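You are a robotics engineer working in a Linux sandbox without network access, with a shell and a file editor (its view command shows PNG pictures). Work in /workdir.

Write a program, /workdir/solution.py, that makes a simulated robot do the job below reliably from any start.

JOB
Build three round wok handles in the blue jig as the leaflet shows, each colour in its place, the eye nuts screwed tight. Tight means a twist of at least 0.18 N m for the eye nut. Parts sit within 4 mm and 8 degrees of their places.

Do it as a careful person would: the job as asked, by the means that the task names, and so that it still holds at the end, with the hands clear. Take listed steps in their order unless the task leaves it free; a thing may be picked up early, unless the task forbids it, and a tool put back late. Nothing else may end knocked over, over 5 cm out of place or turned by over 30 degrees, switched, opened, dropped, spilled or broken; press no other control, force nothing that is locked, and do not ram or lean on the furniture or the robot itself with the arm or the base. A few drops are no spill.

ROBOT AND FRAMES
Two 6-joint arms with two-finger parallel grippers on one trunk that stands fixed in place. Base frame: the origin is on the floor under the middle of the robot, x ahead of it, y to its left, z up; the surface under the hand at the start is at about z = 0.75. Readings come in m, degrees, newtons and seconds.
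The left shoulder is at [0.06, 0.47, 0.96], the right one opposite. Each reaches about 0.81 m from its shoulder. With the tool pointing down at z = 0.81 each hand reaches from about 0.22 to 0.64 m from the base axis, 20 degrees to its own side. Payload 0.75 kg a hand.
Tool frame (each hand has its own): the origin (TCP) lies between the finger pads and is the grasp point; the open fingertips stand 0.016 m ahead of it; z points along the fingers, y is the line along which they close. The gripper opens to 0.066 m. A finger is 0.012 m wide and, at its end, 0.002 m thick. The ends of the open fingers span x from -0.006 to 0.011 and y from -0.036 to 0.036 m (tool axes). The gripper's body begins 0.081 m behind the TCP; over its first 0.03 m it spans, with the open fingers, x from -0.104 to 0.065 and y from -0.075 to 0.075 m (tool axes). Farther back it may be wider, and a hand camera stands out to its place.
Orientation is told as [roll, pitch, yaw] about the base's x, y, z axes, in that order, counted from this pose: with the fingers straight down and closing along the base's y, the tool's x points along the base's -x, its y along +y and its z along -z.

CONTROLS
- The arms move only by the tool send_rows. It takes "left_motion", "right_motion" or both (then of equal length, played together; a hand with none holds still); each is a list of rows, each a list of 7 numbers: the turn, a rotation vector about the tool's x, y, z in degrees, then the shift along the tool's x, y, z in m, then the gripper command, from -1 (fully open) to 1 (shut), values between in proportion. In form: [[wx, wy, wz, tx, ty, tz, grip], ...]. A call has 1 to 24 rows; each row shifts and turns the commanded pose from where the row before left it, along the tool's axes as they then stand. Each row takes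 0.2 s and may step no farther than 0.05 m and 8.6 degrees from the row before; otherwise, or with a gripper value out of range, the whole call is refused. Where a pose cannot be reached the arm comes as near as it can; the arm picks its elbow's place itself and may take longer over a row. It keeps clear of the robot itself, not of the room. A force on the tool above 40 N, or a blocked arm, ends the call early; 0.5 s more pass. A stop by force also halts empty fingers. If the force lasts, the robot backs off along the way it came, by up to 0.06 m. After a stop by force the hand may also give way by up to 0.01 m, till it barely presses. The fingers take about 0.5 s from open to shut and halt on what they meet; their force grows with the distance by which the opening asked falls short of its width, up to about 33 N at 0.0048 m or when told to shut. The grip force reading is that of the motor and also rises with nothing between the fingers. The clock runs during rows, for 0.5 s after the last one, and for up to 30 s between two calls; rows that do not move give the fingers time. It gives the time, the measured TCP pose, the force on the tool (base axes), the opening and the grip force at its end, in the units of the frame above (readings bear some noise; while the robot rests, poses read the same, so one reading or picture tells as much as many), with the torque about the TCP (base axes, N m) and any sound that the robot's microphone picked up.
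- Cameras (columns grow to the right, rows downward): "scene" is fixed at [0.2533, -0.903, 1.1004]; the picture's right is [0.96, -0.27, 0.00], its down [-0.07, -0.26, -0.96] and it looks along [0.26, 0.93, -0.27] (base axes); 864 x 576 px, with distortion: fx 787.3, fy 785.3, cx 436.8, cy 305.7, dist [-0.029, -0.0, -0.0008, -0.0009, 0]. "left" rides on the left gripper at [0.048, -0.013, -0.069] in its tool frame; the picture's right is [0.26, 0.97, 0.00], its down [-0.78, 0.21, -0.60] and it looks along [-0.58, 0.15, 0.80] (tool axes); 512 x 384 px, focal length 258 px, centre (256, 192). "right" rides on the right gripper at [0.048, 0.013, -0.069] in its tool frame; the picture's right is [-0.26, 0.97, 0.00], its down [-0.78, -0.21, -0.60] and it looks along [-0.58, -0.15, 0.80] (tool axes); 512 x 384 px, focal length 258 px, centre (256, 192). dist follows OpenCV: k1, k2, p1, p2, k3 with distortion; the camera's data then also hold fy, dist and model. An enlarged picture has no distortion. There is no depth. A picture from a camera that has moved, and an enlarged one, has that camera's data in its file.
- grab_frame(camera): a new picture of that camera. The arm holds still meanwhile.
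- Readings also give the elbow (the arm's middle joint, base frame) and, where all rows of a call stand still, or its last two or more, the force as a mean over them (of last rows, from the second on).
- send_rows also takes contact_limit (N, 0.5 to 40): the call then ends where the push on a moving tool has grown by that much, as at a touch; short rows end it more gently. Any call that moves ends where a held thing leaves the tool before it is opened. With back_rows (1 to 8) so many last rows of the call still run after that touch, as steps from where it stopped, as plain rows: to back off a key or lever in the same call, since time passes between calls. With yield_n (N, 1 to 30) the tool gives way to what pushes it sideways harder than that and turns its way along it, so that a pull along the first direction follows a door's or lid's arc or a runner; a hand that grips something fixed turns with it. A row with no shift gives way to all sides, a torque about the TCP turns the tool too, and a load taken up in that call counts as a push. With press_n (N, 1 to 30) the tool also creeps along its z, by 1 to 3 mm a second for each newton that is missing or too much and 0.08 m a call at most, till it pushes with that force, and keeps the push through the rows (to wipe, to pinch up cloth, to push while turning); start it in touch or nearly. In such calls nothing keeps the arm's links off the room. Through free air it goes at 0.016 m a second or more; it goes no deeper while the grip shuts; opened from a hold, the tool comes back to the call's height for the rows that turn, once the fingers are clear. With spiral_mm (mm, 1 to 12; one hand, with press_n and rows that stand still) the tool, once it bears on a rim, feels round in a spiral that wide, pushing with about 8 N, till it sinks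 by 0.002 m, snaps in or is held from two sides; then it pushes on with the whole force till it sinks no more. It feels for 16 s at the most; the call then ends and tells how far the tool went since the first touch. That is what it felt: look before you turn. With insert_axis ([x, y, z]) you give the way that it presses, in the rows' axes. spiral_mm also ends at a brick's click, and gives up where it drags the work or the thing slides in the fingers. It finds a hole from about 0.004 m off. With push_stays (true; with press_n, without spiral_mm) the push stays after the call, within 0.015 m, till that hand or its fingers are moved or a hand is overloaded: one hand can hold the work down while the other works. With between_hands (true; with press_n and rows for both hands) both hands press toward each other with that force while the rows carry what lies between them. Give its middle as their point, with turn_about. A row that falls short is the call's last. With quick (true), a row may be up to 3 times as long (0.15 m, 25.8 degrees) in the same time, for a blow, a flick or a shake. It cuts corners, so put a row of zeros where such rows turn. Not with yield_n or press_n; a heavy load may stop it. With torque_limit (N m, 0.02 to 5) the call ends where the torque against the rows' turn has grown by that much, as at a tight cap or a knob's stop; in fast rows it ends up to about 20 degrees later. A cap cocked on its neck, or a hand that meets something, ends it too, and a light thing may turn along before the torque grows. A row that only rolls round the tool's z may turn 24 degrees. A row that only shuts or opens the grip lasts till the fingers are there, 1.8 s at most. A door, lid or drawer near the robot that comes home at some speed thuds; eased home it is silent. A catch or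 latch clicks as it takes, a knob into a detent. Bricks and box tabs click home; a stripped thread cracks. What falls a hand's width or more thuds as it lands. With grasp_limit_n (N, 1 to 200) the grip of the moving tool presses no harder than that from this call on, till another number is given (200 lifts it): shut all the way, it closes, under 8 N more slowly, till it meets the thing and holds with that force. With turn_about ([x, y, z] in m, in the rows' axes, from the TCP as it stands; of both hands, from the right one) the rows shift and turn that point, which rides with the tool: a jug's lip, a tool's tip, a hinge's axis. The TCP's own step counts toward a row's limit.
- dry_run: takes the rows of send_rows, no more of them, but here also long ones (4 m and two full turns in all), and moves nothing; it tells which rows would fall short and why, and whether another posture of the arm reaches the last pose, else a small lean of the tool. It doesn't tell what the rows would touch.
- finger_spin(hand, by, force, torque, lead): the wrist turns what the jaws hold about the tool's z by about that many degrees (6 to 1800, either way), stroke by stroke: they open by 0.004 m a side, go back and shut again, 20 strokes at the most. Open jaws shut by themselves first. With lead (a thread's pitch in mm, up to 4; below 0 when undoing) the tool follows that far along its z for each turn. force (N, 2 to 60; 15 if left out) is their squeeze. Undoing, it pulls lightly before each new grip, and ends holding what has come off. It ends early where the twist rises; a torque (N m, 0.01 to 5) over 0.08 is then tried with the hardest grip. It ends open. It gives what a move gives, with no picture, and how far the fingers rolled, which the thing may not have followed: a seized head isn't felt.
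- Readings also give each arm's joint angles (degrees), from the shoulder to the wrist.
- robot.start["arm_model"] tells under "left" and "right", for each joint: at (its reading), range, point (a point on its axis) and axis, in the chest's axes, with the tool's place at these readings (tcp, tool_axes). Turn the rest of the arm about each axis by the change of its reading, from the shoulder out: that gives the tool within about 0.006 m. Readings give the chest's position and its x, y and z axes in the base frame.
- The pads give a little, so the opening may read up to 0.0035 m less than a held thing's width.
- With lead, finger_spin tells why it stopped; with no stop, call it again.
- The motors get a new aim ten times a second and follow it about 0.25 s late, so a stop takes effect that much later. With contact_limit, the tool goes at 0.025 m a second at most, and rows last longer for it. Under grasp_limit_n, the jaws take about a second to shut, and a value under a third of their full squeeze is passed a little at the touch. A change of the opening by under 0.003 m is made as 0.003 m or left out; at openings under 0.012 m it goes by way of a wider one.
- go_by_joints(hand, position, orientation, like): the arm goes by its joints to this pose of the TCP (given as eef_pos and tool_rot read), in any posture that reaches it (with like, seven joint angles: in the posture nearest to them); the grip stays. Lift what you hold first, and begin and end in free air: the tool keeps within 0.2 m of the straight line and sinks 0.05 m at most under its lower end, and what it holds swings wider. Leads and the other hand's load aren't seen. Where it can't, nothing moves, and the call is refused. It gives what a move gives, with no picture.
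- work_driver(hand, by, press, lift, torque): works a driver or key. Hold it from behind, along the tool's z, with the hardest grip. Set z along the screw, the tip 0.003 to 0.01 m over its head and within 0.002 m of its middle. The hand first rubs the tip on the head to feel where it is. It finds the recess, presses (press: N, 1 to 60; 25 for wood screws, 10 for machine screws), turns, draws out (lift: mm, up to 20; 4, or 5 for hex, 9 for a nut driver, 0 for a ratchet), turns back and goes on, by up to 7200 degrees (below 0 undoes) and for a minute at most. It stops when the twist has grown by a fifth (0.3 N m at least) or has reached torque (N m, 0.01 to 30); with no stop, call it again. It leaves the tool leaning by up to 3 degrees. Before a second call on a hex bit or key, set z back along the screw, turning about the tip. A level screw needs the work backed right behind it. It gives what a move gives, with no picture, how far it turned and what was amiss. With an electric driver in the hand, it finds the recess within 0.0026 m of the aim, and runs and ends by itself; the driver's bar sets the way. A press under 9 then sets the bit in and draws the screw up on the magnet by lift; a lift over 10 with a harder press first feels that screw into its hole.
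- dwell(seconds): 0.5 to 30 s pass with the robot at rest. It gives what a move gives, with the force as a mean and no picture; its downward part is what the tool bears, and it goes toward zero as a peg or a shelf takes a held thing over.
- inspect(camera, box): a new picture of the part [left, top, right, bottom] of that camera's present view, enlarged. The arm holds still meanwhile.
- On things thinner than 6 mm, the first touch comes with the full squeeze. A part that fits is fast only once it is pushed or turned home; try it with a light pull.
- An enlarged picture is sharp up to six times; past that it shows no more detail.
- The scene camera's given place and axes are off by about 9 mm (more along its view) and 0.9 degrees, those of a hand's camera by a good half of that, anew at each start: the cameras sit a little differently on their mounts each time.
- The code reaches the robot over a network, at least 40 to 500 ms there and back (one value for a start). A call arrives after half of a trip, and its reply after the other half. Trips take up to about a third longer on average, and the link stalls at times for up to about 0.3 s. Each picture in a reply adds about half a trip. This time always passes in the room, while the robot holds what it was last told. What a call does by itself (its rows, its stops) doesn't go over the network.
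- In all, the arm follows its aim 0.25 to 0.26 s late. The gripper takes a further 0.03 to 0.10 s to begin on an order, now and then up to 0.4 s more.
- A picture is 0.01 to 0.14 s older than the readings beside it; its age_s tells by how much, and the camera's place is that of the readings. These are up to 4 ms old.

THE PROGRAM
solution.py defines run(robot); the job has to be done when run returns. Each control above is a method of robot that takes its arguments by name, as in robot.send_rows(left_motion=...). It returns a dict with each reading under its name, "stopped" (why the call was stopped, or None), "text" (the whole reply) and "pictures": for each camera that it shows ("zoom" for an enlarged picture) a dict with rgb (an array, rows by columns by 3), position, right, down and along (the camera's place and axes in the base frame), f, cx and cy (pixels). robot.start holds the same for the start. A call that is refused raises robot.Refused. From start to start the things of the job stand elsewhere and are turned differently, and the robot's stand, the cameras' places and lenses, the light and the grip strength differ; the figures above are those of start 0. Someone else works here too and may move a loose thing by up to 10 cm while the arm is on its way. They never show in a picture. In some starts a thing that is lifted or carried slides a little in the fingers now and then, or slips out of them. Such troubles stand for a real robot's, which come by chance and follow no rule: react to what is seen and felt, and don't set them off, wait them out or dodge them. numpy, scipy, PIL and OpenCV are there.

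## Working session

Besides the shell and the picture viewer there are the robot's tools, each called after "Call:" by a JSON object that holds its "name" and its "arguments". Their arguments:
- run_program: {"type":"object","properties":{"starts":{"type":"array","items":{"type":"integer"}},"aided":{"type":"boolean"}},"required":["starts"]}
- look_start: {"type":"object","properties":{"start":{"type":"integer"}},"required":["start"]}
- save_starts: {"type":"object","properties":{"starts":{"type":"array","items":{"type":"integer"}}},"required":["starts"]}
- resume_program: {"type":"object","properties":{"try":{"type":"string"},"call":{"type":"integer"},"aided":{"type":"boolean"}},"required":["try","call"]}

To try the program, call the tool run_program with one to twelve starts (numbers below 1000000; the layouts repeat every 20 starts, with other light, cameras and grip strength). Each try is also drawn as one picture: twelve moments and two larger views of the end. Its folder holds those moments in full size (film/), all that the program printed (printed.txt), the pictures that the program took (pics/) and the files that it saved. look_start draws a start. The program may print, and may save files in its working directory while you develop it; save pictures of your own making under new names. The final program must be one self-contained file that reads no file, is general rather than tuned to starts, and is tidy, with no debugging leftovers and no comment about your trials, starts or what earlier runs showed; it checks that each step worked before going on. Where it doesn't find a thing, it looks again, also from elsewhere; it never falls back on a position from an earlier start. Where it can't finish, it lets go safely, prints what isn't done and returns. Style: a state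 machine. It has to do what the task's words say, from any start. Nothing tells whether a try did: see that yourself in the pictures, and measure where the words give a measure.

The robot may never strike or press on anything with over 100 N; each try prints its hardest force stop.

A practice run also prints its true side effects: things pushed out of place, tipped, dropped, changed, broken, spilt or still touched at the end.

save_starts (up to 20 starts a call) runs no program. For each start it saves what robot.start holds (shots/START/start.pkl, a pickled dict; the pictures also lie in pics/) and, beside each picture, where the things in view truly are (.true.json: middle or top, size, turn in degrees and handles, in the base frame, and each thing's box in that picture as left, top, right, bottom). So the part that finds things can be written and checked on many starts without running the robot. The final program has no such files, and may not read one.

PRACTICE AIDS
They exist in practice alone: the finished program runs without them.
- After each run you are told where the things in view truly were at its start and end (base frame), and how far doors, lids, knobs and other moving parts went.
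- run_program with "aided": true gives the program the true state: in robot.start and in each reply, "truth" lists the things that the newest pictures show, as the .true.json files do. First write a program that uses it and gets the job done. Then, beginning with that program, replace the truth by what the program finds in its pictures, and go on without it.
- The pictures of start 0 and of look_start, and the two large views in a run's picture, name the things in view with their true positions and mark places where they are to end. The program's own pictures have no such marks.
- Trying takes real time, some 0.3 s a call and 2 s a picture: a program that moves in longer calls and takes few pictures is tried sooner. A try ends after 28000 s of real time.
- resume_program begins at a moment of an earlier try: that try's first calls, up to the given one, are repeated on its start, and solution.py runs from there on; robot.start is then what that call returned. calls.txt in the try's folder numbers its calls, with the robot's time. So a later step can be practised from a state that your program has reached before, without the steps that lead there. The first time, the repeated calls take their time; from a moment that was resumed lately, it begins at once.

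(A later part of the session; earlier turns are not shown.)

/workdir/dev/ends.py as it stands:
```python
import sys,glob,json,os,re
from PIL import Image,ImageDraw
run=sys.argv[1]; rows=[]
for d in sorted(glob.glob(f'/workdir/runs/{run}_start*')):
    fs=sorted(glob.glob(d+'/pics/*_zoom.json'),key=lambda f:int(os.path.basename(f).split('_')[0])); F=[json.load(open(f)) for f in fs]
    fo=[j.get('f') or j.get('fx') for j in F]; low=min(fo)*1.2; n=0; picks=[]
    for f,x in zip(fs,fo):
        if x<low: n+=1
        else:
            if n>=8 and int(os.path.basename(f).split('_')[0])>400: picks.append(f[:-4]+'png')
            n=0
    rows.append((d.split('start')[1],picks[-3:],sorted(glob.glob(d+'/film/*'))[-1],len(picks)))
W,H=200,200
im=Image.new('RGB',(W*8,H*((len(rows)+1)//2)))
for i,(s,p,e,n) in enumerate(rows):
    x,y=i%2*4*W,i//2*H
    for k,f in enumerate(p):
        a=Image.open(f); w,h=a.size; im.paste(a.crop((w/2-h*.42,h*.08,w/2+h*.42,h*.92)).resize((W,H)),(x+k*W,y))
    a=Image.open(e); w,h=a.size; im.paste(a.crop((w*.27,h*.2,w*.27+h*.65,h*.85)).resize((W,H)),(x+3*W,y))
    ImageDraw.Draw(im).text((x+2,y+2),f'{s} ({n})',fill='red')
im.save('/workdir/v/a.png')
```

Call:
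{"name": "run_program", "arguments": {"starts": [160,161,162,163,164,165,166,167,168,169,170,171], "aided": false}}

```text
start 160: the program ran to its end; ended at 2162 s after 980 calls; force stops 0; side effects: none; picture: runs/038_start160/film.png
truly, at the start (base frame, m): socket rod middle [0.623, 0.285, 0.834], turned -90.0 degrees; flame guard middle [0.521, 0.33, 0.756], turned -104.0 degrees; beech long grip middle [0.597, -0.258, 0.781], turned -105.0 degrees; red grip band middle [0.467, 0.146, 0.756], turned -98.0 degrees; green grip end middle [0.48, -0.403, 0.765], turned -107.0 degrees; socket rod middle [0.623, 0.225, 0.834], turned -90.0 degrees; flame guard middle [0.399, 0.179, 0.756], turned -61.0 degrees; green long grip middle [0.564, -0.418, 0.781], turned -58.0 degrees; white grip band middle [0.445, 0.338, 0.756], turned -80.0 degrees; black grip end middle [0.437, -0.272, 0.765], turned -103.0 degrees; socket rod middle [0.623, 0.165, 0.834], turned -90.0 degrees; flame guard middle [0.53, 0.192, 0.756], turned -102.0 degrees; black long grip middle [0.657, -0.11, 0.781], turned -70.0 degrees; yellow grip band middle [0.467, 0.201, 0.756], turned -92.0 degrees; beech grip end middle [0.626, -0.196, 0.765], turned -127.0 degrees; eye nut middle [0.369, -0.112, 0.77], turned -124.0 degrees
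truly, at the end (base frame, m): socket rod middle [0.498, -0.115, 0.836], turned -90.0 degrees; flame guard middle [0.498, -0.115, 0.797], turned 177.0 degrees; beech long grip middle [0.498, 0.055, 0.834], turned -55.0 degrees; red grip band middle [0.498, 0.055, 0.871], turned -109.0 degrees; green grip end middle [0.498, 0.055, 0.892], turned -131.0 degrees; socket rod middle [0.498, -0.03, 0.836], turned -93.0 degrees; flame guard middle [0.498, 0.055, 0.797], turned -55.0 degrees; green long grip middle [0.498, -0.03, 0.834], turned -3.0 degrees; white grip band middle [0.498, -0.031, 0.871], turned -52.0 degrees; black grip end middle [0.498, -0.031, 0.892], turned -107.0 degrees; socket rod middle [0.498, 0.055, 0.836], turned -93.0 degrees; flame guard middle [0.498, -0.03, 0.797], turned -178.0 degrees; black long grip middle [0.498, -0.115, 0.834], turned -77.0 degrees; yellow grip band middle [0.498, -0.115, 0.871], turned -174.0 degrees; beech grip end middle [0.498, -0.115, 0.892], turned -122.0 degrees; eye nut middle [0.498, -0.115, 0.927], turned 138.0 degrees
The steel socket rod is at place 2.
The steel socket rod is at place 3.
The steel socket rod is at place 2.
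The steel socket rod is at place 1.
The steel flame guard is at place 3.
The steel flame guard is at place 2.
The steel flame guard is at place 1.
The black long grip is at place 3.
The green long grip is at place 2.
The beech long grip is at place 1.
Trouble: the yellow grip band is not where it was
The yellow grip band is at place 3.
The white grip band is at place 2.
The red grip band is at place 1.
The beech grip end is at place 3.
The black grip end is at place 2.
The green grip end is at place 1.
The chrome eye nut at place 3 is tight.
The chrome eye nut at place 2 is tight.
The chrome eye nut at place 1 is tight.
The three handles are built.

start 161: the program ran to its end; ended at 1886 s after 891 calls; force stops 0; side effects: none; picture: runs/038_start161/film.png
truly, at the start (base frame, m): socket rod middle [0.623, 0.285, 0.834], turned -90.0 degrees; flame guard middle [0.523, 0.326, 0.756], turned -93.0 degrees; beech long grip middle [0.652, -0.3, 0.781], turned -79.0 degrees; red grip band middle [0.368, 0.03, 0.756], turned -89.0 degrees; green grip end middle [0.603, -0.221, 0.765], turned -62.0 degrees; socket rod middle [0.623, 0.225, 0.834], turned -90.0 degrees; flame guard middle [0.539, 0.223, 0.756], turned -104.0 degrees; green long grip middle [0.506, -0.415, 0.781], turned -99.0 degrees; white grip band middle [0.343, 0.312, 0.756], turned -94.0 degrees; black grip end middle [0.494, -0.314, 0.765], turned -102.0 degrees; socket rod middle [0.623, 0.165, 0.834], turned -90.0 degrees; flame guard middle [0.583, 0.039, 0.756], turned -62.0 degrees; black long grip middle [0.616, -0.148, 0.781], turned -90.0 degrees; yellow grip band middle [0.391, 0.19, 0.756], turned -104.0 degrees; beech grip end middle [0.541, -0.215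, 0.765], turned -85.0 degrees; eye nut middle [0.413, -0.214, 0.77], turned -77.0 degrees
truly, at the end (base frame, m): socket rod middle [0.498, -0.115, 0.836], turned -94.0 degrees; flame guard middle [0.498, 0.055, 0.797], turned -133.0 degrees; beech long grip middle [0.498, 0.055, 0.834], turned -44.0 degrees; red grip band middle [0.498, 0.055, 0.871], turned -94.0 degrees; green grip end middle [0.498, 0.055, 0.892], turned -84.0 degrees; socket rod middle [0.498, -0.03, 0.836], turned -94.0 degrees; flame guard middle [0.498, -0.03, 0.797], turned -123.0 degrees; green long grip middle [0.498, -0.03, 0.834], turned -27.0 degrees; white grip band middle [0.498, -0.03, 0.871], turned -63.0 degrees; black grip end middle [0.498, -0.03, 0.892], turned -120.0 degrees; socket rod middle [0.498, 0.055, 0.836], turned -94.0 degrees; flame guard middle [0.497, -0.115, 0.797], turned -104.0 degrees; black long grip middle [0.498, -0.115, 0.834], turned -82.0 degrees; yellow grip band middle [0.498, -0.115, 0.871], turned -149.0 degrees; beech grip end middle [0.497, -0.115, 0.892], turned -106.0 degrees; eye nut middle [0.498, -0.03, 0.927], turned -171.0 degrees
The steel socket rod is at place 2.
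The steel socket rod is at place 3.
The steel socket rod is at place 2.
The steel socket rod is at place 1.
The steel flame guard is at place 3.
The steel flame guard is at place 2.
The steel flame guard is at place 1.
The black long grip is at place 3.
The green long grip is at place 2.
The beech long grip is at place 1.
The yellow grip band is at place 3.
The white grip band is at place 2.
The red grip band is at place 1.
The beech grip end is at place 3.
The black grip end is at place 2.
The green grip end is at place 1.
The chrome eye nut at place 3 is tight.
The chrome eye nut at place 2 is tight.
The chrome eye nut at place 1 is tight.
The three handles are built.

start 162: the program ran to its end; ended at 2001 s after 928 calls; force stops 0; side effects: none; picture: runs/038_start162/film.png
truly, at the start (base frame, m): socket rod middle [0.623, 0.285, 0.834], turned -90.0 degrees; flame guard middle [0.554, 0.341, 0.756], turned -87.0 degrees; beech long grip middle [0.597, -0.297, 0.781], turned -122.0 degrees; red grip band middle [0.355, 0.055, 0.756], turned -101.0 degrees; green grip end middle [0.413, -0.387, 0.765], turned -61.0 degrees; socket rod middle [0.623, 0.225, 0.834], turned -90.0 degrees; flame guard middle [0.537, 0.258, 0.756], turned -103.0 degrees; green long grip middle [0.627, -0.4, 0.781], turned -78.0 degrees; white grip band middle [0.466, 0.291, 0.756], turned -77.0 degrees; black grip end middle [0.534, -0.301, 0.765], turned -69.0 degrees; socket rod middle [0.623, 0.165, 0.834], turned -90.0 degrees; flame guard middle [0.605, 0.05, 0.756], turned -117.0 degrees; black long grip middle [0.632, -0.204, 0.781], turned -80.0 degrees; yellow grip band middle [0.443, 0.144, 0.756], turned -107.0 degrees; beech grip end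 middle [0.427, -0.113, 0.765], turned -81.0 degrees; eye nut middle [0.363, -0.177, 0.77], turned -57.0 degrees
truly, at the end (base frame, m): socket rod middle [0.498, -0.115, 0.836], turned -94.0 degrees; flame guard middle [0.498, 0.055, 0.797], turned -152.0 degrees; beech long grip middle [0.498, 0.055, 0.834], turned -80.0 degrees; red grip band middle [0.498, 0.055, 0.871], turned -110.0 degrees; green grip end middle [0.498, 0.055, 0.892], turned 19.0 degrees; socket rod middle [0.498, -0.03, 0.836], turned -93.0 degrees; flame guard middle [0.498, -0.03, 0.797], turned 174.0 degrees; green long grip middle [0.498, -0.03, 0.834], turned -56.0 degrees; white grip band middle [0.498, -0.03, 0.871], turned -77.0 degrees; black grip end middle [0.498, -0.03, 0.892], turned -50.0 degrees; socket rod middle [0.498, 0.055, 0.836], turned -93.0 degrees; flame guard middle [0.498, -0.115, 0.797], turned 161.0 degrees; black long grip middle [0.498, -0.115, 0.834], turned -77.0 degrees; yellow grip band middle [0.498, -0.115, 0.871], turned -163.0 degrees; beech grip end middle [0.498, -0.115, 0.892], turned -100.0 degrees; eye nut middle [0.498, -0.03, 0.927], turned -172.0 degrees
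The steel socket rod is at place 2.
The steel socket rod is at place 3.
The steel socket rod is at place 2.
The steel socket rod is at place 1.
The steel flame guard is at place 3.
The steel flame guard is at place 2.
The steel flame guard is at place 1.
The black long grip is at place 3.
The green long grip is at place 2.
The beech long grip is at place 1.
The yellow grip band is at place 3.
The white grip band is at place 2.
The red grip band is at place 1.
The beech grip end is at place 3.
The black grip end is at place 2.
The green grip end is at place 1.
The chrome eye nut at place 3 is tight.
The chrome eye nut at place 2 is tight.
Trouble: the chrome eye nut has slid in the fingers
Trouble: there is no free way for the left hand
The chrome eye nut at place 1 is tight.
The three handles are built.

start 163: the program ran to its end; ended at 1791 s after 908 calls; force stops 0; side effects: none; picture: runs/038_start163/film.png
truly, at the start (base frame, m): socket rod middle [0.623, 0.285, 0.834], turned -90.0 degrees; flame guard middle [0.539, 0.294, 0.756], turned -74.0 degrees; beech long grip middle [0.625, -0.273, 0.781], turned -105.0 degrees; red grip band middle [0.337, 0.032, 0.756], turned -119.0 degrees; green grip end middle [0.628, -0.345, 0.765], turned -87.0 degrees; socket rod middle [0.623, 0.225, 0.834], turned -90.0 degrees; flame guard middle [0.534, 0.217, 0.756], turned -93.0 degrees; green long grip middle [0.545, -0.413, 0.781], turned -87.0 degrees; white grip band middle [0.332, 0.273, 0.756], turned -89.0 degrees; black grip end middle [0.557, -0.332, 0.765], turned -85.0 degrees; socket rod middle [0.623, 0.165, 0.834], turned -90.0 degrees; flame guard middle [0.424, 0.089, 0.756], turned -79.0 degrees; black long grip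 middle [0.593, -0.154, 0.781], turned -112.0 degrees; yellow grip band middle [0.463, 0.192, 0.756], turned -85.0 degrees; beech grip end middle [0.405, -0.252, 0.765], turned -112.0 degrees; eye nut middle [0.326, -0.196, 0.77], turned -68.0 degrees
truly, at the end (base frame, m): socket rod middle [0.498, -0.115, 0.836], turned -94.0 degrees; flame guard middle [0.498, 0.055, 0.797], turned -109.0 degrees; beech long grip middle [0.498, 0.055, 0.834], turned -40.0 degrees; red grip band middle [0.498, 0.055, 0.871], turned -102.0 degrees; green grip end middle [0.498, 0.055, 0.892], turned -16.0 degrees; socket rod middle [0.498, -0.03, 0.836], turned -93.0 degrees; flame guard middle [0.498, -0.03, 0.797], turned -100.0 degrees; green long grip middle [0.498, -0.03, 0.834], turned -34.0 degrees; white grip band middle [0.498, -0.03, 0.871], turned -163.0 degrees; black grip end middle [0.498, -0.03, 0.892], turned -42.0 degrees; socket rod middle [0.498, 0.055, 0.836], turned -93.0 degrees; flame guard middle [0.498, -0.116, 0.797], turned -118.0 degrees; black long grip middle [0.498, -0.115, 0.834], turned -133.0 degrees; yellow grip band middle [0.498, -0.115, 0.871], turned -151.0 degrees; beech grip end middle [0.498, -0.116, 0.892], turned -121.0 degrees; eye nut middle [0.498, -0.03, 0.927], turned -156.0 degrees
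The steel socket rod is at place 2.
The steel socket rod is at place 3.
The steel socket rod is at place 2.
The steel socket rod is at place 1.
The steel flame guard is at place 3.
The steel flame guard is at place 2.
The steel flame guard is at place 1.
The black long grip is at place 3.
The green long grip is at place 2.
The beech long grip is at place 1.
The yellow grip band is at place 3.
The white grip band is at place 2.
The red grip band is at place 1.
The beech grip end is at place 3.
The black grip end is at place 2.
The green grip end is at place 1.
The chrome eye nut at place 3 is tight.
The chrome eye nut at place 2 is tight.
The chrome eye nut at place 1 is tight.
The three handles are built.

start 164: the program ran to its end; ended at 2121 s after 942 calls; force stops 0; side effects: none; picture: runs/038_start164/film.png
truly, at the start (base frame, m): socket rod middle [0.623, 0.285, 0.834], turned -90.0 degrees; flame guard middle [0.558, 0.342, 0.756], turned -69.0 degrees; beech long grip middle [0.605, -0.277, 0.781], turned -119.0 degrees; red grip band middle [0.349, 0.079, 0.756], turned -128.0 degrees; green grip end middle [0.543, -0.358, 0.765], turned -106.0 degrees; socket rod middle [0.623, 0.225, 0.834], turned -90.0 degrees; flame guard middle [0.527, 0.216, 0.756], turned -84.0 degrees; green long grip middle [0.721, -0.309, 0.781], turned -107.0 degrees; white grip band middle [0.396, 0.156, 0.756], turned -65.0 degrees; black grip end middle [0.549, -0.291, 0.765], turned -75.0 degrees; socket rod middle [0.623, 0.165, 0.834], turned -90.0 degrees; flame guard middle [0.578, 0.087, 0.756], turned -68.0 degrees; black long grip middle [0.638, -0.17, 0.781], turned -121.0 degrees; yellow grip band middle [0.35, 0.232, 0.756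], turned -75.0 degrees; beech grip end middle [0.595, -0.093, 0.765], turned -124.0 degrees; eye nut middle [0.48, -0.238, 0.77], turned -104.0 degrees
truly, at the end (base frame, m): socket rod middle [0.498, -0.115, 0.836], turned -94.0 degrees; flame guard middle [0.498, -0.115, 0.797], turned 178.0 degrees; beech long grip middle [0.498, 0.055, 0.834], turned -94.0 degrees; red grip band middle [0.498, 0.055, 0.871], turned -166.0 degrees; green grip end middle [0.498, 0.055, 0.892], turned -148.0 degrees; socket rod middle [0.498, -0.03, 0.836], turned -93.0 degrees; flame guard middle [0.498, -0.031, 0.797], turned -50.0 degrees; green long grip middle [0.498, -0.03, 0.834], turned -128.0 degrees; white grip band middle [0.498, -0.03, 0.871], turned -32.0 degrees; black grip end middle [0.498, -0.03, 0.892], turned -41.0 degrees; socket rod middle [0.498, 0.055, 0.836], turned -94.0 degrees; flame guard middle [0.498, 0.055, 0.797], turned -129.0 degrees; black long grip middle [0.498, -0.115, 0.834], turned -135.0 degrees; yellow grip band middle [0.498, -0.115, 0.871], turned -134.0 degrees; beech grip end middle [0.498, -0.115, 0.892], turned 146.0 degrees; eye nut middle [0.498, -0.115, 0.927], turned 180.0 degrees
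Trouble: the steel flame guard is not where it was
The steel socket rod is at place 2.
The steel socket rod is at place 3.
The steel socket rod is at place 2.
The steel socket rod is at place 1.
The steel flame guard is at place 3.
The steel flame guard is at place 2.
The steel flame guard is at place 1.
The black long grip is at place 3.
The green long grip is at place 2.
The beech long grip is at place 1.
The yellow grip band is at place 3.
The white grip band is at place 2.
The red grip band is at place 1.
The beech grip end is at place 3.
The black grip end is at place 2.
The green grip end is at place 1.
The chrome eye nut at place 3 is tight.
The chrome eye nut at place 2 is tight.
The chrome eye nut at place 1 is tight.
The three handles are built.

start 165: the program ran to its end; ended at 2248 s after 1013 calls; force stops 0; side effects: none; picture: runs/038_start165/film.png
truly, at the start (base frame, m): socket rod middle [0.623, 0.285, 0.834], turned -90.0 degrees; flame guard middle [0.406, 0.245, 0.756], turned -115.0 degrees; beech long grip middle [0.587, -0.261, 0.781], turned -121.0 degrees; red grip band middle [0.368, 0.021, 0.756], turned -95.0 degrees; green grip end middle [0.516, -0.371, 0.765], turned -55.0 degrees; socket rod middle [0.623, 0.225, 0.834], turned -90.0 degrees; flame guard middle [0.543, 0.241, 0.756], turned -117.0 degrees; green long grip middle [0.709, -0.321, 0.781], turned -64.0 degrees; white grip band middle [0.45, 0.338, 0.756], turned -72.0 degrees; black grip end middle [0.456, -0.31, 0.765], turned -67.0 degrees; socket rod middle [0.623, 0.165, 0.834], turned -90.0 degrees; flame guard middle [0.401, 0.141, 0.756], turned -89.0 degrees; black long grip middle [0.642, -0.201, 0.781], turned -124.0 degrees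; yellow grip band middle [0.544, 0.159, 0.756], turned -125.0 degrees; beech grip end middle [0.489, -0.236, 0.765], turned -98.0 degrees; eye nut middle [0.378, -0.152, 0.77], turned -124.0 degrees
truly, at the end (base frame, m): socket rod middle [0.498, -0.115, 0.836], turned -93.0 degrees; flame guard middle [0.498, 0.055, 0.797], turned -123.0 degrees; beech long grip middle [0.498, 0.055, 0.834], turned -136.0 degrees; red grip band middle [0.498, 0.055, 0.871], turned -94.0 degrees; green grip end middle [0.498, 0.055, 0.892], turned 14.0 degrees; socket rod middle [0.498, -0.03, 0.836], turned -94.0 degrees; flame guard middle [0.498, -0.031, 0.797], turned -137.0 degrees; green long grip middle [0.498, -0.03, 0.834], turned -26.0 degrees; white grip band middle [0.498, -0.03, 0.871], turned -55.0 degrees; black grip end middle [0.498, -0.031, 0.892], turned -81.0 degrees; socket rod middle [0.498, 0.055, 0.836], turned -94.0 degrees; flame guard middle [0.498, -0.115, 0.797], turned -129.0 degrees; black long grip middle [0.498, -0.115, 0.834], turned -145.0 degrees; yellow grip band middle [0.498, -0.115, 0.871], turned 143.0 degrees; beech grip end middle [0.498, -0.115, 0.892], turned -130.0 degrees; eye nut middle [0.498, -0.115, 0.927], turned -179.0 degrees
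Not in sight: green grip end
Not in sight: green grip end
Not in sight: green grip end
The steel socket rod is at place 2.
The steel socket rod is at place 3.
The steel socket rod is at place 2.
The steel socket rod is at place 1.
The steel flame guard is at place 3.
The steel flame guard is at place 2.
The steel flame guard is at place 1.
The black long grip is at place 3.
The green long grip is at place 2.
The beech long grip is at place 1.
The yellow grip band is at place 3.
The white grip band is at place 2.
The red grip band is at place 1.
The beech grip end is at place 3.
The black grip end is at place 2.
The green grip end is at place 1.
The chrome eye nut at place 3 is tight.
The chrome eye nut at place 2 is tight.
The chrome eye nut at place 1 is tight.
The three handles are built.

start 166: the program ran to its end; ended at 1867 s after 924 calls; force stops 0; side effects: none; picture: runs/038_start166/film.png
truly, at the start (base frame, m): socket rod middle [0.623, 0.285, 0.834], turned -90.0 degrees; flame guard middle [0.529, 0.305, 0.756], turned -75.0 degrees; beech long grip middle [0.665, -0.222, 0.781], turned -103.0 degrees; red grip band middle [0.586, 0.046, 0.756], turned -58.0 degrees; green grip end middle [0.521, -0.405, 0.765], turned -106.0 degrees; socket rod middle [0.623, 0.225, 0.834], turned -90.0 degrees; flame guard middle [0.418, 0.096, 0.756], turned -96.0 degrees; green long grip middle [0.586, -0.394, 0.781], turned -117.0 degrees; white grip band middle [0.406, 0.255, 0.756], turned -74.0 degrees; black grip end middle [0.474, -0.203, 0.765], turned -66.0 degrees; socket rod middle [0.623, 0.165, 0.834], turned -90.0 degrees; flame guard middle [0.543, 0.19, 0.756], turned -56.0 degrees; black long grip middle [0.616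, -0.204, 0.781], turned -93.0 degrees; yellow grip band middle [0.425, 0.18, 0.756], turned -104.0 degrees; beech grip end middle [0.54, -0.255, 0.765], turned -59.0 degrees; eye nut middle [0.379, -0.173, 0.77], turned -129.0 degrees
truly, at the end (base frame, m): socket rod middle [0.498, -0.115, 0.836], turned -94.0 degrees; flame guard middle [0.498, 0.055, 0.797], turned -130.0 degrees; beech long grip middle [0.498, 0.055, 0.834], turned -82.0 degrees; red grip band middle [0.498, 0.055, 0.871], turned -99.0 degrees; green grip end middle [0.498, 0.055, 0.892], turned -112.0 degrees; socket rod middle [0.498, -0.03, 0.836], turned -93.0 degrees; flame guard middle [0.498, -0.115, 0.797], turned -142.0 degrees; green long grip middle [0.498, -0.03, 0.834], turned -83.0 degrees; white grip band middle [0.498, -0.03, 0.871], turned -47.0 degrees; black grip end middle [0.498, -0.03, 0.892], turned -94.0 degrees; socket rod middle [0.498, 0.055, 0.836], turned -93.0 degrees; flame guard middle [0.499, -0.03, 0.797], turned -72.0 degrees; black long grip middle [0.498, -0.115, 0.834], turned -106.0 degrees; yellow grip band middle [0.498, -0.115, 0.871], turned -171.0 degrees; beech grip end middle [0.498, -0.115, 0.892], turned -59.0 degrees; eye nut middle [0.498, -0.115, 0.927], turned -166.0 degrees
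The steel socket rod is at place 2.
The steel socket rod is at place 3.
The steel socket rod is at place 2.
The steel socket rod is at place 1.
The steel flame guard is at place 3.
The steel flame guard is at place 2.
The steel flame guard is at place 1.
The black long grip is at place 3.
The green long grip is at place 2.
The beech long grip is at place 1.
The yellow grip band is at place 3.
The white grip band is at place 2.
The red grip band is at place 1.
The beech grip end is at place 3.
The black grip end is at place 2.
The green grip end is at place 1.
The chrome eye nut at place 3 is tight.
The chrome eye nut at place 2 is tight.
The chrome eye nut at place 1 is tight.
The three handles are built.

start 167: the program ran to its end; ended at 2189 s after 950 calls; force stops 0; side effects: none; picture: runs/038_start167/film.png
truly, at the start (base frame, m): socket rod middle [0.623, 0.285, 0.834], turned -90.0 degrees; flame guard middle [0.544, 0.333, 0.756], turned -101.0 degrees; beech long grip middle [0.589, -0.215, 0.781], turned -95.0 degrees; red grip band middle [0.435, 0.099, 0.756], turned -116.0 degrees; green grip end middle [0.416, -0.293, 0.765], turned -90.0 degrees; socket rod middle [0.623, 0.225, 0.834], turned -90.0 degrees; flame guard middle [0.552, 0.262, 0.756], turned -79.0 degrees; green long grip middle [0.713, -0.359, 0.781], turned -65.0 degrees; white grip band middle [0.399, 0.2, 0.756], turned -80.0 degrees; black grip end middle [0.537, -0.273, 0.765], turned -101.0 degrees; socket rod middle [0.623, 0.165, 0.834], turned -90.0 degrees; flame guard middle [0.562, 0.182, 0.756], turned -88.0 degrees; black long grip middle [0.586, -0.136, 0.781], turned -73.0 degrees; yellow grip band middle [0.578, 0.111, 0.756],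 turned -55.0 degrees; beech grip end middle [0.537, -0.213, 0.765], turned -102.0 degrees; eye nut middle [0.459, -0.216, 0.77], turned -60.0 degrees
truly, at the end (base frame, m): socket rod middle [0.498, -0.115, 0.836], turned -94.0 degrees; flame guard middle [0.498, -0.115, 0.797], turned 162.0 degrees; beech long grip middle [0.498, 0.055, 0.834], turned -132.0 degrees; red grip band middle [0.498, 0.055, 0.871], turned -131.0 degrees; green grip end middle [0.498, 0.055, 0.892], turned -131.0 degrees; socket rod middle [0.498, -0.03, 0.836], turned -93.0 degrees; flame guard middle [0.497, 0.055, 0.797], turned -117.0 degrees; green long grip middle [0.498, -0.03, 0.834], turned -34.0 degrees; white grip band middle [0.498, -0.03, 0.871], turned -70.0 degrees; black grip end middle [0.498, -0.03, 0.892], turned -86.0 degrees; socket rod middle [0.498, 0.055, 0.836], turned -94.0 degrees; flame guard middle [0.498, -0.03, 0.797], turned -171.0 degrees; black long grip middle [0.498, -0.115, 0.834], turned -59.0 degrees; yellow grip band middle [0.498, -0.115, 0.871], turned -172.0 degrees; beech grip end middle [0.498, -0.115, 0.892], turned -148.0 degrees; eye nut middle [0.498, 0.055, 0.927], turned -69.0 degrees
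The steel socket rod is at place 2.
The steel socket rod is at place 3.
The steel socket rod is at place 2.
The steel socket rod is at place 1.
Trouble: the steel flame guard is not where it was
The steel flame guard is at place 3.
The steel flame guard is at place 2.
The steel flame guard is at place 1.
The black long grip is at place 3.
The green long grip is at place 2.
The beech long grip is at place 1.
The yellow grip band is at place 3.
The white grip band is at place 2.
The red grip band is at place 1.
The beech grip end is at place 3.
The black grip end is at place 2.
The green grip end is at place 1.
The chrome eye nut at place 3 is tight.
The chrome eye nut at place 2 is tight.
The chrome eye nut at place 1 is tight.
The three handles are built.

start 168: the program ran to its end; ended at 2261 s after 1019 calls; force stops 0; side effects: none; picture: runs/038_start168/film.png
truly, at the start (base frame, m): socket rod middle [0.623, 0.285, 0.834], turned -90.0 degrees; flame guard middle [0.532, 0.32, 0.756], turned -68.0 degrees; beech long grip middle [0.737, -0.236, 0.781], turned -95.0 degrees; red grip band middle [0.548, 0.159, 0.756], turned -69.0 degrees; green grip end middle [0.459, -0.343, 0.765], turned -100.0 degrees; socket rod middle [0.623, 0.225, 0.834], turned -90.0 degrees; flame guard middle [0.534, 0.232, 0.756], turned -76.0 degrees; green long grip middle [0.628, -0.378, 0.781], turned -59.0 degrees; white grip band middle [0.394, 0.249, 0.756], turned -51.0 degrees; black grip end middle [0.602, -0.316, 0.765], turned -95.0 degrees; socket rod middle [0.623, 0.165, 0.834], turned -90.0 degrees; flame guard middle [0.647, 0.095, 0.756], turned -74.0 degrees; black long grip middle [0.617, -0.204, 0.781], turned -116.0 degrees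; yellow grip band middle [0.417, 0.196, 0.756], turned -88.0 degrees; beech grip end middle [0.593, -0.141, 0.765], turned -61.0 degrees; eye nut middle [0.35, -0.206, 0.77], turned -117.0 degrees
truly, at the end (base frame, m): socket rod middle [0.498, -0.115, 0.836], turned -94.0 degrees; flame guard middle [0.498, 0.055, 0.797], turned -86.0 degrees; beech long grip middle [0.498, 0.055, 0.834], turned -85.0 degrees; red grip band middle [0.498, 0.055, 0.871], turned -88.0 degrees; green grip end middle [0.498, 0.055, 0.892], turned -139.0 degrees; socket rod middle [0.498, -0.03, 0.836], turned -94.0 degrees; flame guard middle [0.498, -0.03, 0.797], turned -69.0 degrees; green long grip middle [0.498, -0.03, 0.834], turned -42.0 degrees; white grip band middle [0.498, -0.03, 0.871], turned -38.0 degrees; black grip end middle [0.498, -0.03, 0.892], turned -82.0 degrees; socket rod middle [0.498, 0.055, 0.836], turned -91.0 degrees; flame guard middle [0.498, -0.115, 0.797], turned 114.0 degrees; black long grip middle [0.498, -0.115, 0.834], turned -133.0 degrees; yellow grip band middle [0.498, -0.115, 0.871], turned -170.0 degrees; beech grip end middle [0.498, -0.115, 0.892], turned -70.0 degrees; eye nut middle [0.498, -0.115, 0.927], turned -179.0 degrees
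The steel socket rod is at place 2.
The steel socket rod is at place 3.
The steel socket rod is at place 2.
The steel socket rod is at place 1.
The steel flame guard is at place 3.
The steel flame guard is at place 2.
The steel flame guard is at place 1.
The black long grip is at place 3.
The green long grip is at place 2.
The beech long grip is at place 1.
The yellow grip band is at place 3.
The white grip band is at place 2.
The red grip band is at place 1.
The beech grip end is at place 3.
The black grip end is at place 2.
The green grip end is at place 1.
The chrome eye nut at place 3 is tight.
The chrome eye nut at place 2 is tight.
The chrome eye nut at place 1 is tight.
The three handles are built.

start 169: the program ran to its end; ended at 1949 s after 914 calls; force stops 0; side effects: none; picture: runs/038_start169/film.png
truly, at the start (base frame, m): socket rod middle [0.623, 0.285, 0.834], turned -90.0 degrees; flame guard middle [0.554, 0.32, 0.756], turned -87.0 degrees; beech long grip middle [0.633, -0.299, 0.781], turned -114.0 degrees; red grip band middle [0.373, 0.049, 0.756], turned -119.0 degrees; green grip end middle [0.539, -0.402, 0.765], turned -102.0 degrees; socket rod middle [0.623, 0.225, 0.834], turned -90.0 degrees; flame guard middle [0.552, 0.232, 0.756], turned -86.0 degrees; green long grip middle [0.666, -0.363, 0.781], turned -104.0 degrees; white grip band middle [0.412, 0.248, 0.756], turned -98.0 degrees; black grip end middle [0.563, -0.321, 0.765], turned -119.0 degrees; socket rod middle [0.623, 0.165, 0.834], turned -90.0 degrees; flame guard middle [0.614, 0.086, 0.756], turned -69.0 degrees; black long grip middle [0.61, -0.113, 0.781], turned -99.0 degrees; yellow grip band middle [0.438, 0.169, 0.756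], turned -75.0 degrees; beech grip end middle [0.561, -0.194, 0.765], turned -62.0 degrees; eye nut middle [0.448, -0.224, 0.77], turned -98.0 degrees
truly, at the end (base frame, m): socket rod middle [0.498, -0.115, 0.836], turned -94.0 degrees; flame guard middle [0.498, -0.116, 0.797], turned 171.0 degrees; beech long grip middle [0.498, 0.054, 0.834], turned -59.0 degrees; red grip band middle [0.498, 0.055, 0.871], turned -117.0 degrees; green grip end middle [0.498, 0.055, 0.892], turned -23.0 degrees; socket rod middle [0.498, -0.03, 0.836], turned -93.0 degrees; flame guard middle [0.498, -0.03, 0.797], turned -130.0 degrees; green long grip middle [0.498, -0.03, 0.834], turned -89.0 degrees; white grip band middle [0.498, -0.03, 0.871], turned -76.0 degrees; black grip end middle [0.498, -0.03, 0.892], turned -82.0 degrees; socket rod middle [0.498, 0.055, 0.836], turned -94.0 degrees; flame guard middle [0.498, 0.055, 0.797], turned -85.0 degrees; black long grip middle [0.498, -0.116, 0.834], turned -141.0 degrees; yellow grip band middle [0.498, -0.116, 0.871], turned -141.0 degrees; beech grip end middle [0.498, -0.115, 0.892], turned -28.0 degrees; eye nut middle [0.498, -0.03, 0.927], turned -160.0 degrees
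The steel socket rod is at place 2.
The steel socket rod is at place 3.
The steel socket rod is at place 2.
The steel socket rod is at place 1.
The steel flame guard is at place 3.
The steel flame guard is at place 2.
The steel flame guard is at place 1.
The black long grip is at place 3.
The green long grip is at place 2.
The beech long grip is at place 1.
The yellow grip band is at place 3.
The white grip band is at place 2.
The red grip band is at place 1.
The beech grip end is at place 3.
The black grip end is at place 2.
The green grip end is at place 1.
The chrome eye nut at place 3 is tight.
The chrome eye nut at place 2 is tight.
The chrome eye nut at place 1 is tight.
The three handles are built.

start 170: the program ran to its end; ended at 830 s after 321 calls; force stops 0; side effects: none; picture: runs/038_start170/film.png
truly, at the start (base frame, m): socket rod middle [0.623, 0.285, 0.834], turned -90.0 degrees; flame guard middle [0.405, 0.267, 0.756], turned -60.0 degrees; beech long grip middle [0.606, -0.339, 0.781], turned -81.0 degrees; red grip band middle [0.42, 0.15, 0.756], turned -106.0 degrees; green grip end middle [0.467, -0.367, 0.765], turned -93.0 degrees; socket rod middle [0.623, 0.225, 0.834], turned -90.0 degrees; flame guard middle [0.549, 0.238, 0.756], turned -109.0 degrees; green long grip middle [0.686, -0.278, 0.781], turned -84.0 degrees; white grip band middle [0.471, 0.274, 0.756], turned -89.0 degrees; black grip end middle [0.472, -0.212, 0.765], turned -69.0 degrees; socket rod middle [0.623, 0.165, 0.834], turned -90.0 degrees; flame guard middle [0.604, 0.075, 0.756], turned -97.0 degrees; black long grip middle [0.606, -0.209, 0.781], turned -68.0 degrees; yellow grip band middle [0.494, 0.173, 0.756], turned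 -109.0 degrees; beech grip end middle [0.589, -0.081, 0.765], turned -97.0 degrees; eye nut middle [0.372, -0.145, 0.77], turned -117.0 degrees
truly, at the end (base frame, m): socket rod middle [0.623, 0.285, 0.834], turned -90.0 degrees; flame guard middle [0.405, 0.267, 0.756], turned -60.0 degrees; beech long grip middle [0.606, -0.339, 0.781], turned -81.0 degrees; red grip band middle [0.42, 0.15, 0.756], turned -106.0 degrees; green grip end middle [0.467, -0.367, 0.765], turned -93.0 degrees; socket rod middle [0.623, 0.225, 0.834], turned -90.0 degrees; flame guard middle [0.549, 0.238, 0.756], turned -109.0 degrees; green long grip middle [0.686, -0.278, 0.781], turned -84.0 degrees; white grip band middle [0.471, 0.274, 0.756], turned -89.0 degrees; black grip end middle [0.472, -0.212, 0.765], turned -69.0 degrees; socket rod middle [0.623, 0.165, 0.834], turned -90.0 degrees; flame guard middle [0.502, 0.122, 0.761], turned -106.0 degrees; black long grip middle [0.606, -0.209, 0.781], turned -68.0 degrees; yellow grip band middle [0.311, 0.001, 0.756], turned -123.0 degrees; beech grip end middle [0.589, -0.081, 0.765], turned -97.0 degrees; eye nut middle [0.372, -0.145, 0.77], turned -117.0 degrees
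Trouble: the steel flame guard is not in the fingers
Trouble: the yellow grip band is not where it was
Trouble: the steel flame guard is out of both hands' reach
Trouble: the steel flame guard is not where it was
Trouble: the steel flame guard is out of both hands' reach
Trouble: the steel flame guard is out of both hands' reach
Trouble: the steel flame guard is not where it was
Trouble: the steel flame guard is out of both hands' reach
Trouble: the steel flame guard is not where it was
Trouble: the steel flame guard is not where it was
Trouble: the steel flame guard is out of both hands' reach
Trouble: the steel flame guard is out of both hands' reach
Trouble: the steel flame guard is out of both hands' reach
Trouble: the steel flame guard is not where it was
Trouble: the steel flame guard is out of both hands' reach
Trouble: the steel flame guard is out of both hands' reach
Not done: socket rod at place 1, socket rod at place 2, socket rod at place 3, flame guard at place 1, flame guard at place 2, flame guard at place 3, long grip at place 1, long grip at place 2, long grip at place 3, grip band at place 1, grip band at place 2, grip band at place 3, grip end at place 1, grip end at place 2, grip end at place 3, eye nut at place 1, eye nut at place 2, eye nut at place 3.

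start 171: the program ran to its end; ended at 2537 s after 1081 calls; force stops 0; side effects: none; picture: runs/038_start171/film.png
truly, at the start (base frame, m): socket rod middle [0.623, 0.285, 0.834], turned -90.0 degrees; flame guard middle [0.523, 0.282, 0.756], turned -100.0 degrees; beech long grip middle [0.666, -0.244, 0.781], turned -54.0 degrees; red grip band middle [0.445, 0.142, 0.756], turned -105.0 degrees; green grip end middle [0.474, -0.375, 0.765], turned -73.0 degrees; socket rod middle [0.623, 0.225, 0.834], turned -90.0 degrees; flame guard middle [0.527, 0.216, 0.756], turned -94.0 degrees; green long grip middle [0.722, -0.305, 0.781], turned -86.0 degrees; white grip band middle [0.368, 0.317, 0.756], turned -59.0 degrees; black grip end middle [0.457, -0.268, 0.765], turned -59.0 degrees; socket rod middle [0.623, 0.165, 0.834], turned -90.0 degrees; flame guard middle [0.527, 0.146, 0.756], turned -108.0 degrees; black long grip middle [0.579, -0.135, 0.781], turned -88.0 degrees; yellow grip band middle [0.392, 0.173, 0.756], turned -72.0 degrees; beech grip end middle [0.517, -0.22, 0.765], turned -115.0 degrees; eye nut middle [0.414, -0.097, 0.77], turned -81.0 degrees
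truly, at the end (base frame, m): socket rod middle [0.498, -0.115, 0.836], turned -93.0 degrees; flame guard middle [0.497, -0.115, 0.797], turned 169.0 degrees; beech long grip middle [0.498, 0.055, 0.834], turned -34.0 degrees; red grip band middle [0.498, 0.055, 0.871], turned -118.0 degrees; green grip end middle [0.498, 0.055, 0.892], turned -108.0 degrees; socket rod middle [0.498, -0.03, 0.836], turned -94.0 degrees; flame guard middle [0.498, 0.055, 0.797], turned -132.0 degrees; green long grip middle [0.499, -0.03, 0.834], turned -120.0 degrees; white grip band middle [0.498, -0.029, 0.871], turned -161.0 degrees; black grip end middle [0.498, -0.03, 0.892], turned -31.0 degrees; socket rod middle [0.498, 0.055, 0.836], turned -94.0 degrees; flame guard middle [0.498, -0.03, 0.797], turned -128.0 degrees; black long grip middle [0.498, -0.115, 0.834], turned 133.0 degrees; yellow grip band middle [0.498, -0.115, 0.871], turned -120.0 degrees; beech grip end middle [0.498, -0.115, 0.892], turned -123.0 degrees; eye nut middle [0.498, 0.055, 0.927], turned -80.0 degrees
The steel socket rod is at place 2.
The steel socket rod is at place 3.
The steel socket rod is at place 2.
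The steel socket rod is at place 1.
The steel flame guard is at place 3.
The steel flame guard is at place 2.
The steel flame guard is at place 1.
Trouble: the black long grip is not in the fingers
The black long grip is at place 3.
The green long grip is at place 2.
The beech long grip is at place 1.
The yellow grip band is at place 3.
The white grip band is at place 2.
The red grip band is at place 1.
The beech grip end is at place 3.
The black grip end is at place 2.
The green grip end is at place 1.
Trouble: the chrome eye nut is not where it was
The chrome eye nut at place 3 is tight.
The chrome eye nut at place 2 is tight.
The chrome eye nut at place 1 is tight.
The three handles are built.
```

```bash
cd /workdir && cp solution.py final_v3.py.txt && cp -r src src_bak9 && python3 dev/ends.py 038 && ls runs/038_start170 runs/038_start170/film && ls runs/038_start170/pics | wc -l && head -c 600 runs/038_start170/calls.txt; cat dev/t43.py; cat mont.py
```

```text
runs/038_start170:
calls.txt
film
film.png
pics
printed.txt
solution.py

runs/038_start170/film:
00_0s.png
01_27s.png
02_59s.png
03_97s.png
04_133s.png
05_208s.png
06_260s.png
07_321s.png
08_405s.png
09_534s.png
10_675s.png
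11_830s.png
252
1 4.1 s send_rows
2 7.5 s send_rows
3 10.8 s send_rows
4 12.2 s send_rows
5 12.4 s grab_frame
6 12.8 s inspect
7 14.6 s send_rows
8 14.8 s grab_frame
9 15.3 s inspect
10 19.1 s send_rows
11 20.5 s send_rows
12 20.7 s grab_frame
13 21.1 s inspect
14 22.6 s send_rows
15 22.9 s grab_frame
16 23.2 s inspect
17 27.2 s send_rows
18 30.8 s send_rows
19 31.0 s grab_frame
20 34.5 s send_rows
21 34.7 s grab_frame
22 38.6 s send_rows
23 38.9 s grab_frame
24 43.0 s send_rows
25 43.3 s grab_frame
26 46.9 s send_rows
27 47.1 s grab_frame
28 51.0 s send_rows
29 51.2 s grab_frame
30 54.8 s send_rows
31 55.0 sfrom off import *
import lib; lib.say=lambda *a:None
def st(run,k):
    d=glob.glob(f'/workdir/runs/{run}*')[0]; D=pickle.load(open(d+'/log.pkl','rb')); return restore(Fake(D['start']),run,k)[0]
def show(m): 
    if m.arm is None: return 'none'
    tool=m.part.pose@m.grip.pose; return '%s %s>%s %s l%.0f az%.0f s%.3f g%.0f c%.0f'%(m.arm.side,m.part,m.place,m.target[:2,3],np.arccos(-tool[2,2])/DEG,jaw_heading(tool)/DEG,m.arm.stretch(tool),m.grip.girth*1e3,m.cost)
def rest(b,n):
    for k in range(n):
        t=time.time()
        try:
            if b.plan()==b.clear_hands: break
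        except Trouble as e: print(e); break
        m=b.move; print(show(m),'%.0fs'%(time.time()-t)); m.part.pose,m.part.place=m.target,m.place
if __name__=='__main__':
    b=st('026_start40',442); m=b.move; print(len(route(m.arm,b.hand(m.arm),backed_off(m.part.pose@m.grip.pose,.05),b.surroundings(m.arm))))
    rest(st('026_start50',112),3); print(); rest(st('026_start50',529),3); print(); rest(st('026_start51',852),4)
import sys, cv2, numpy as np
def mont(paths, out, cols=2, w=None, label=True):
    ims=[cv2.imread(p) if isinstance(p,str) else p for p in paths]
    if w: ims=[cv2.resize(i,(w,int(i.shape[0]*w/i.shape[1])),interpolation=cv2.INTER_AREA if i.shape[1]>w else cv2.INTER_CUBIC) for i in ims]
    H=max(i.shape[0] for i in ims); W=max(i.shape[1] for i in ims)
    rows=(len(ims)+cols-1)//cols
    M=np.zeros((rows*H,cols*W,3),np.uint8)
    for k,i in enumerate(ims):
        i=i.copy()
        if label and isinstance(paths[k],str): cv2.putText(i,paths[k].split('/')[-1][:-4],(4,14),0,0.5,(0,255,255),1)
        M[(k//cols)*H:(k//cols)*H+i.shape[0],(k%cols)*W:(k%cols)*W+i.shape[1]]=i
    cv2.imwrite(out,M)
if __name__=='__main__':
    mont(sys.argv[4:],sys.argv[1],int(sys.argv[2]),int(sys.argv[3]) or None)
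```

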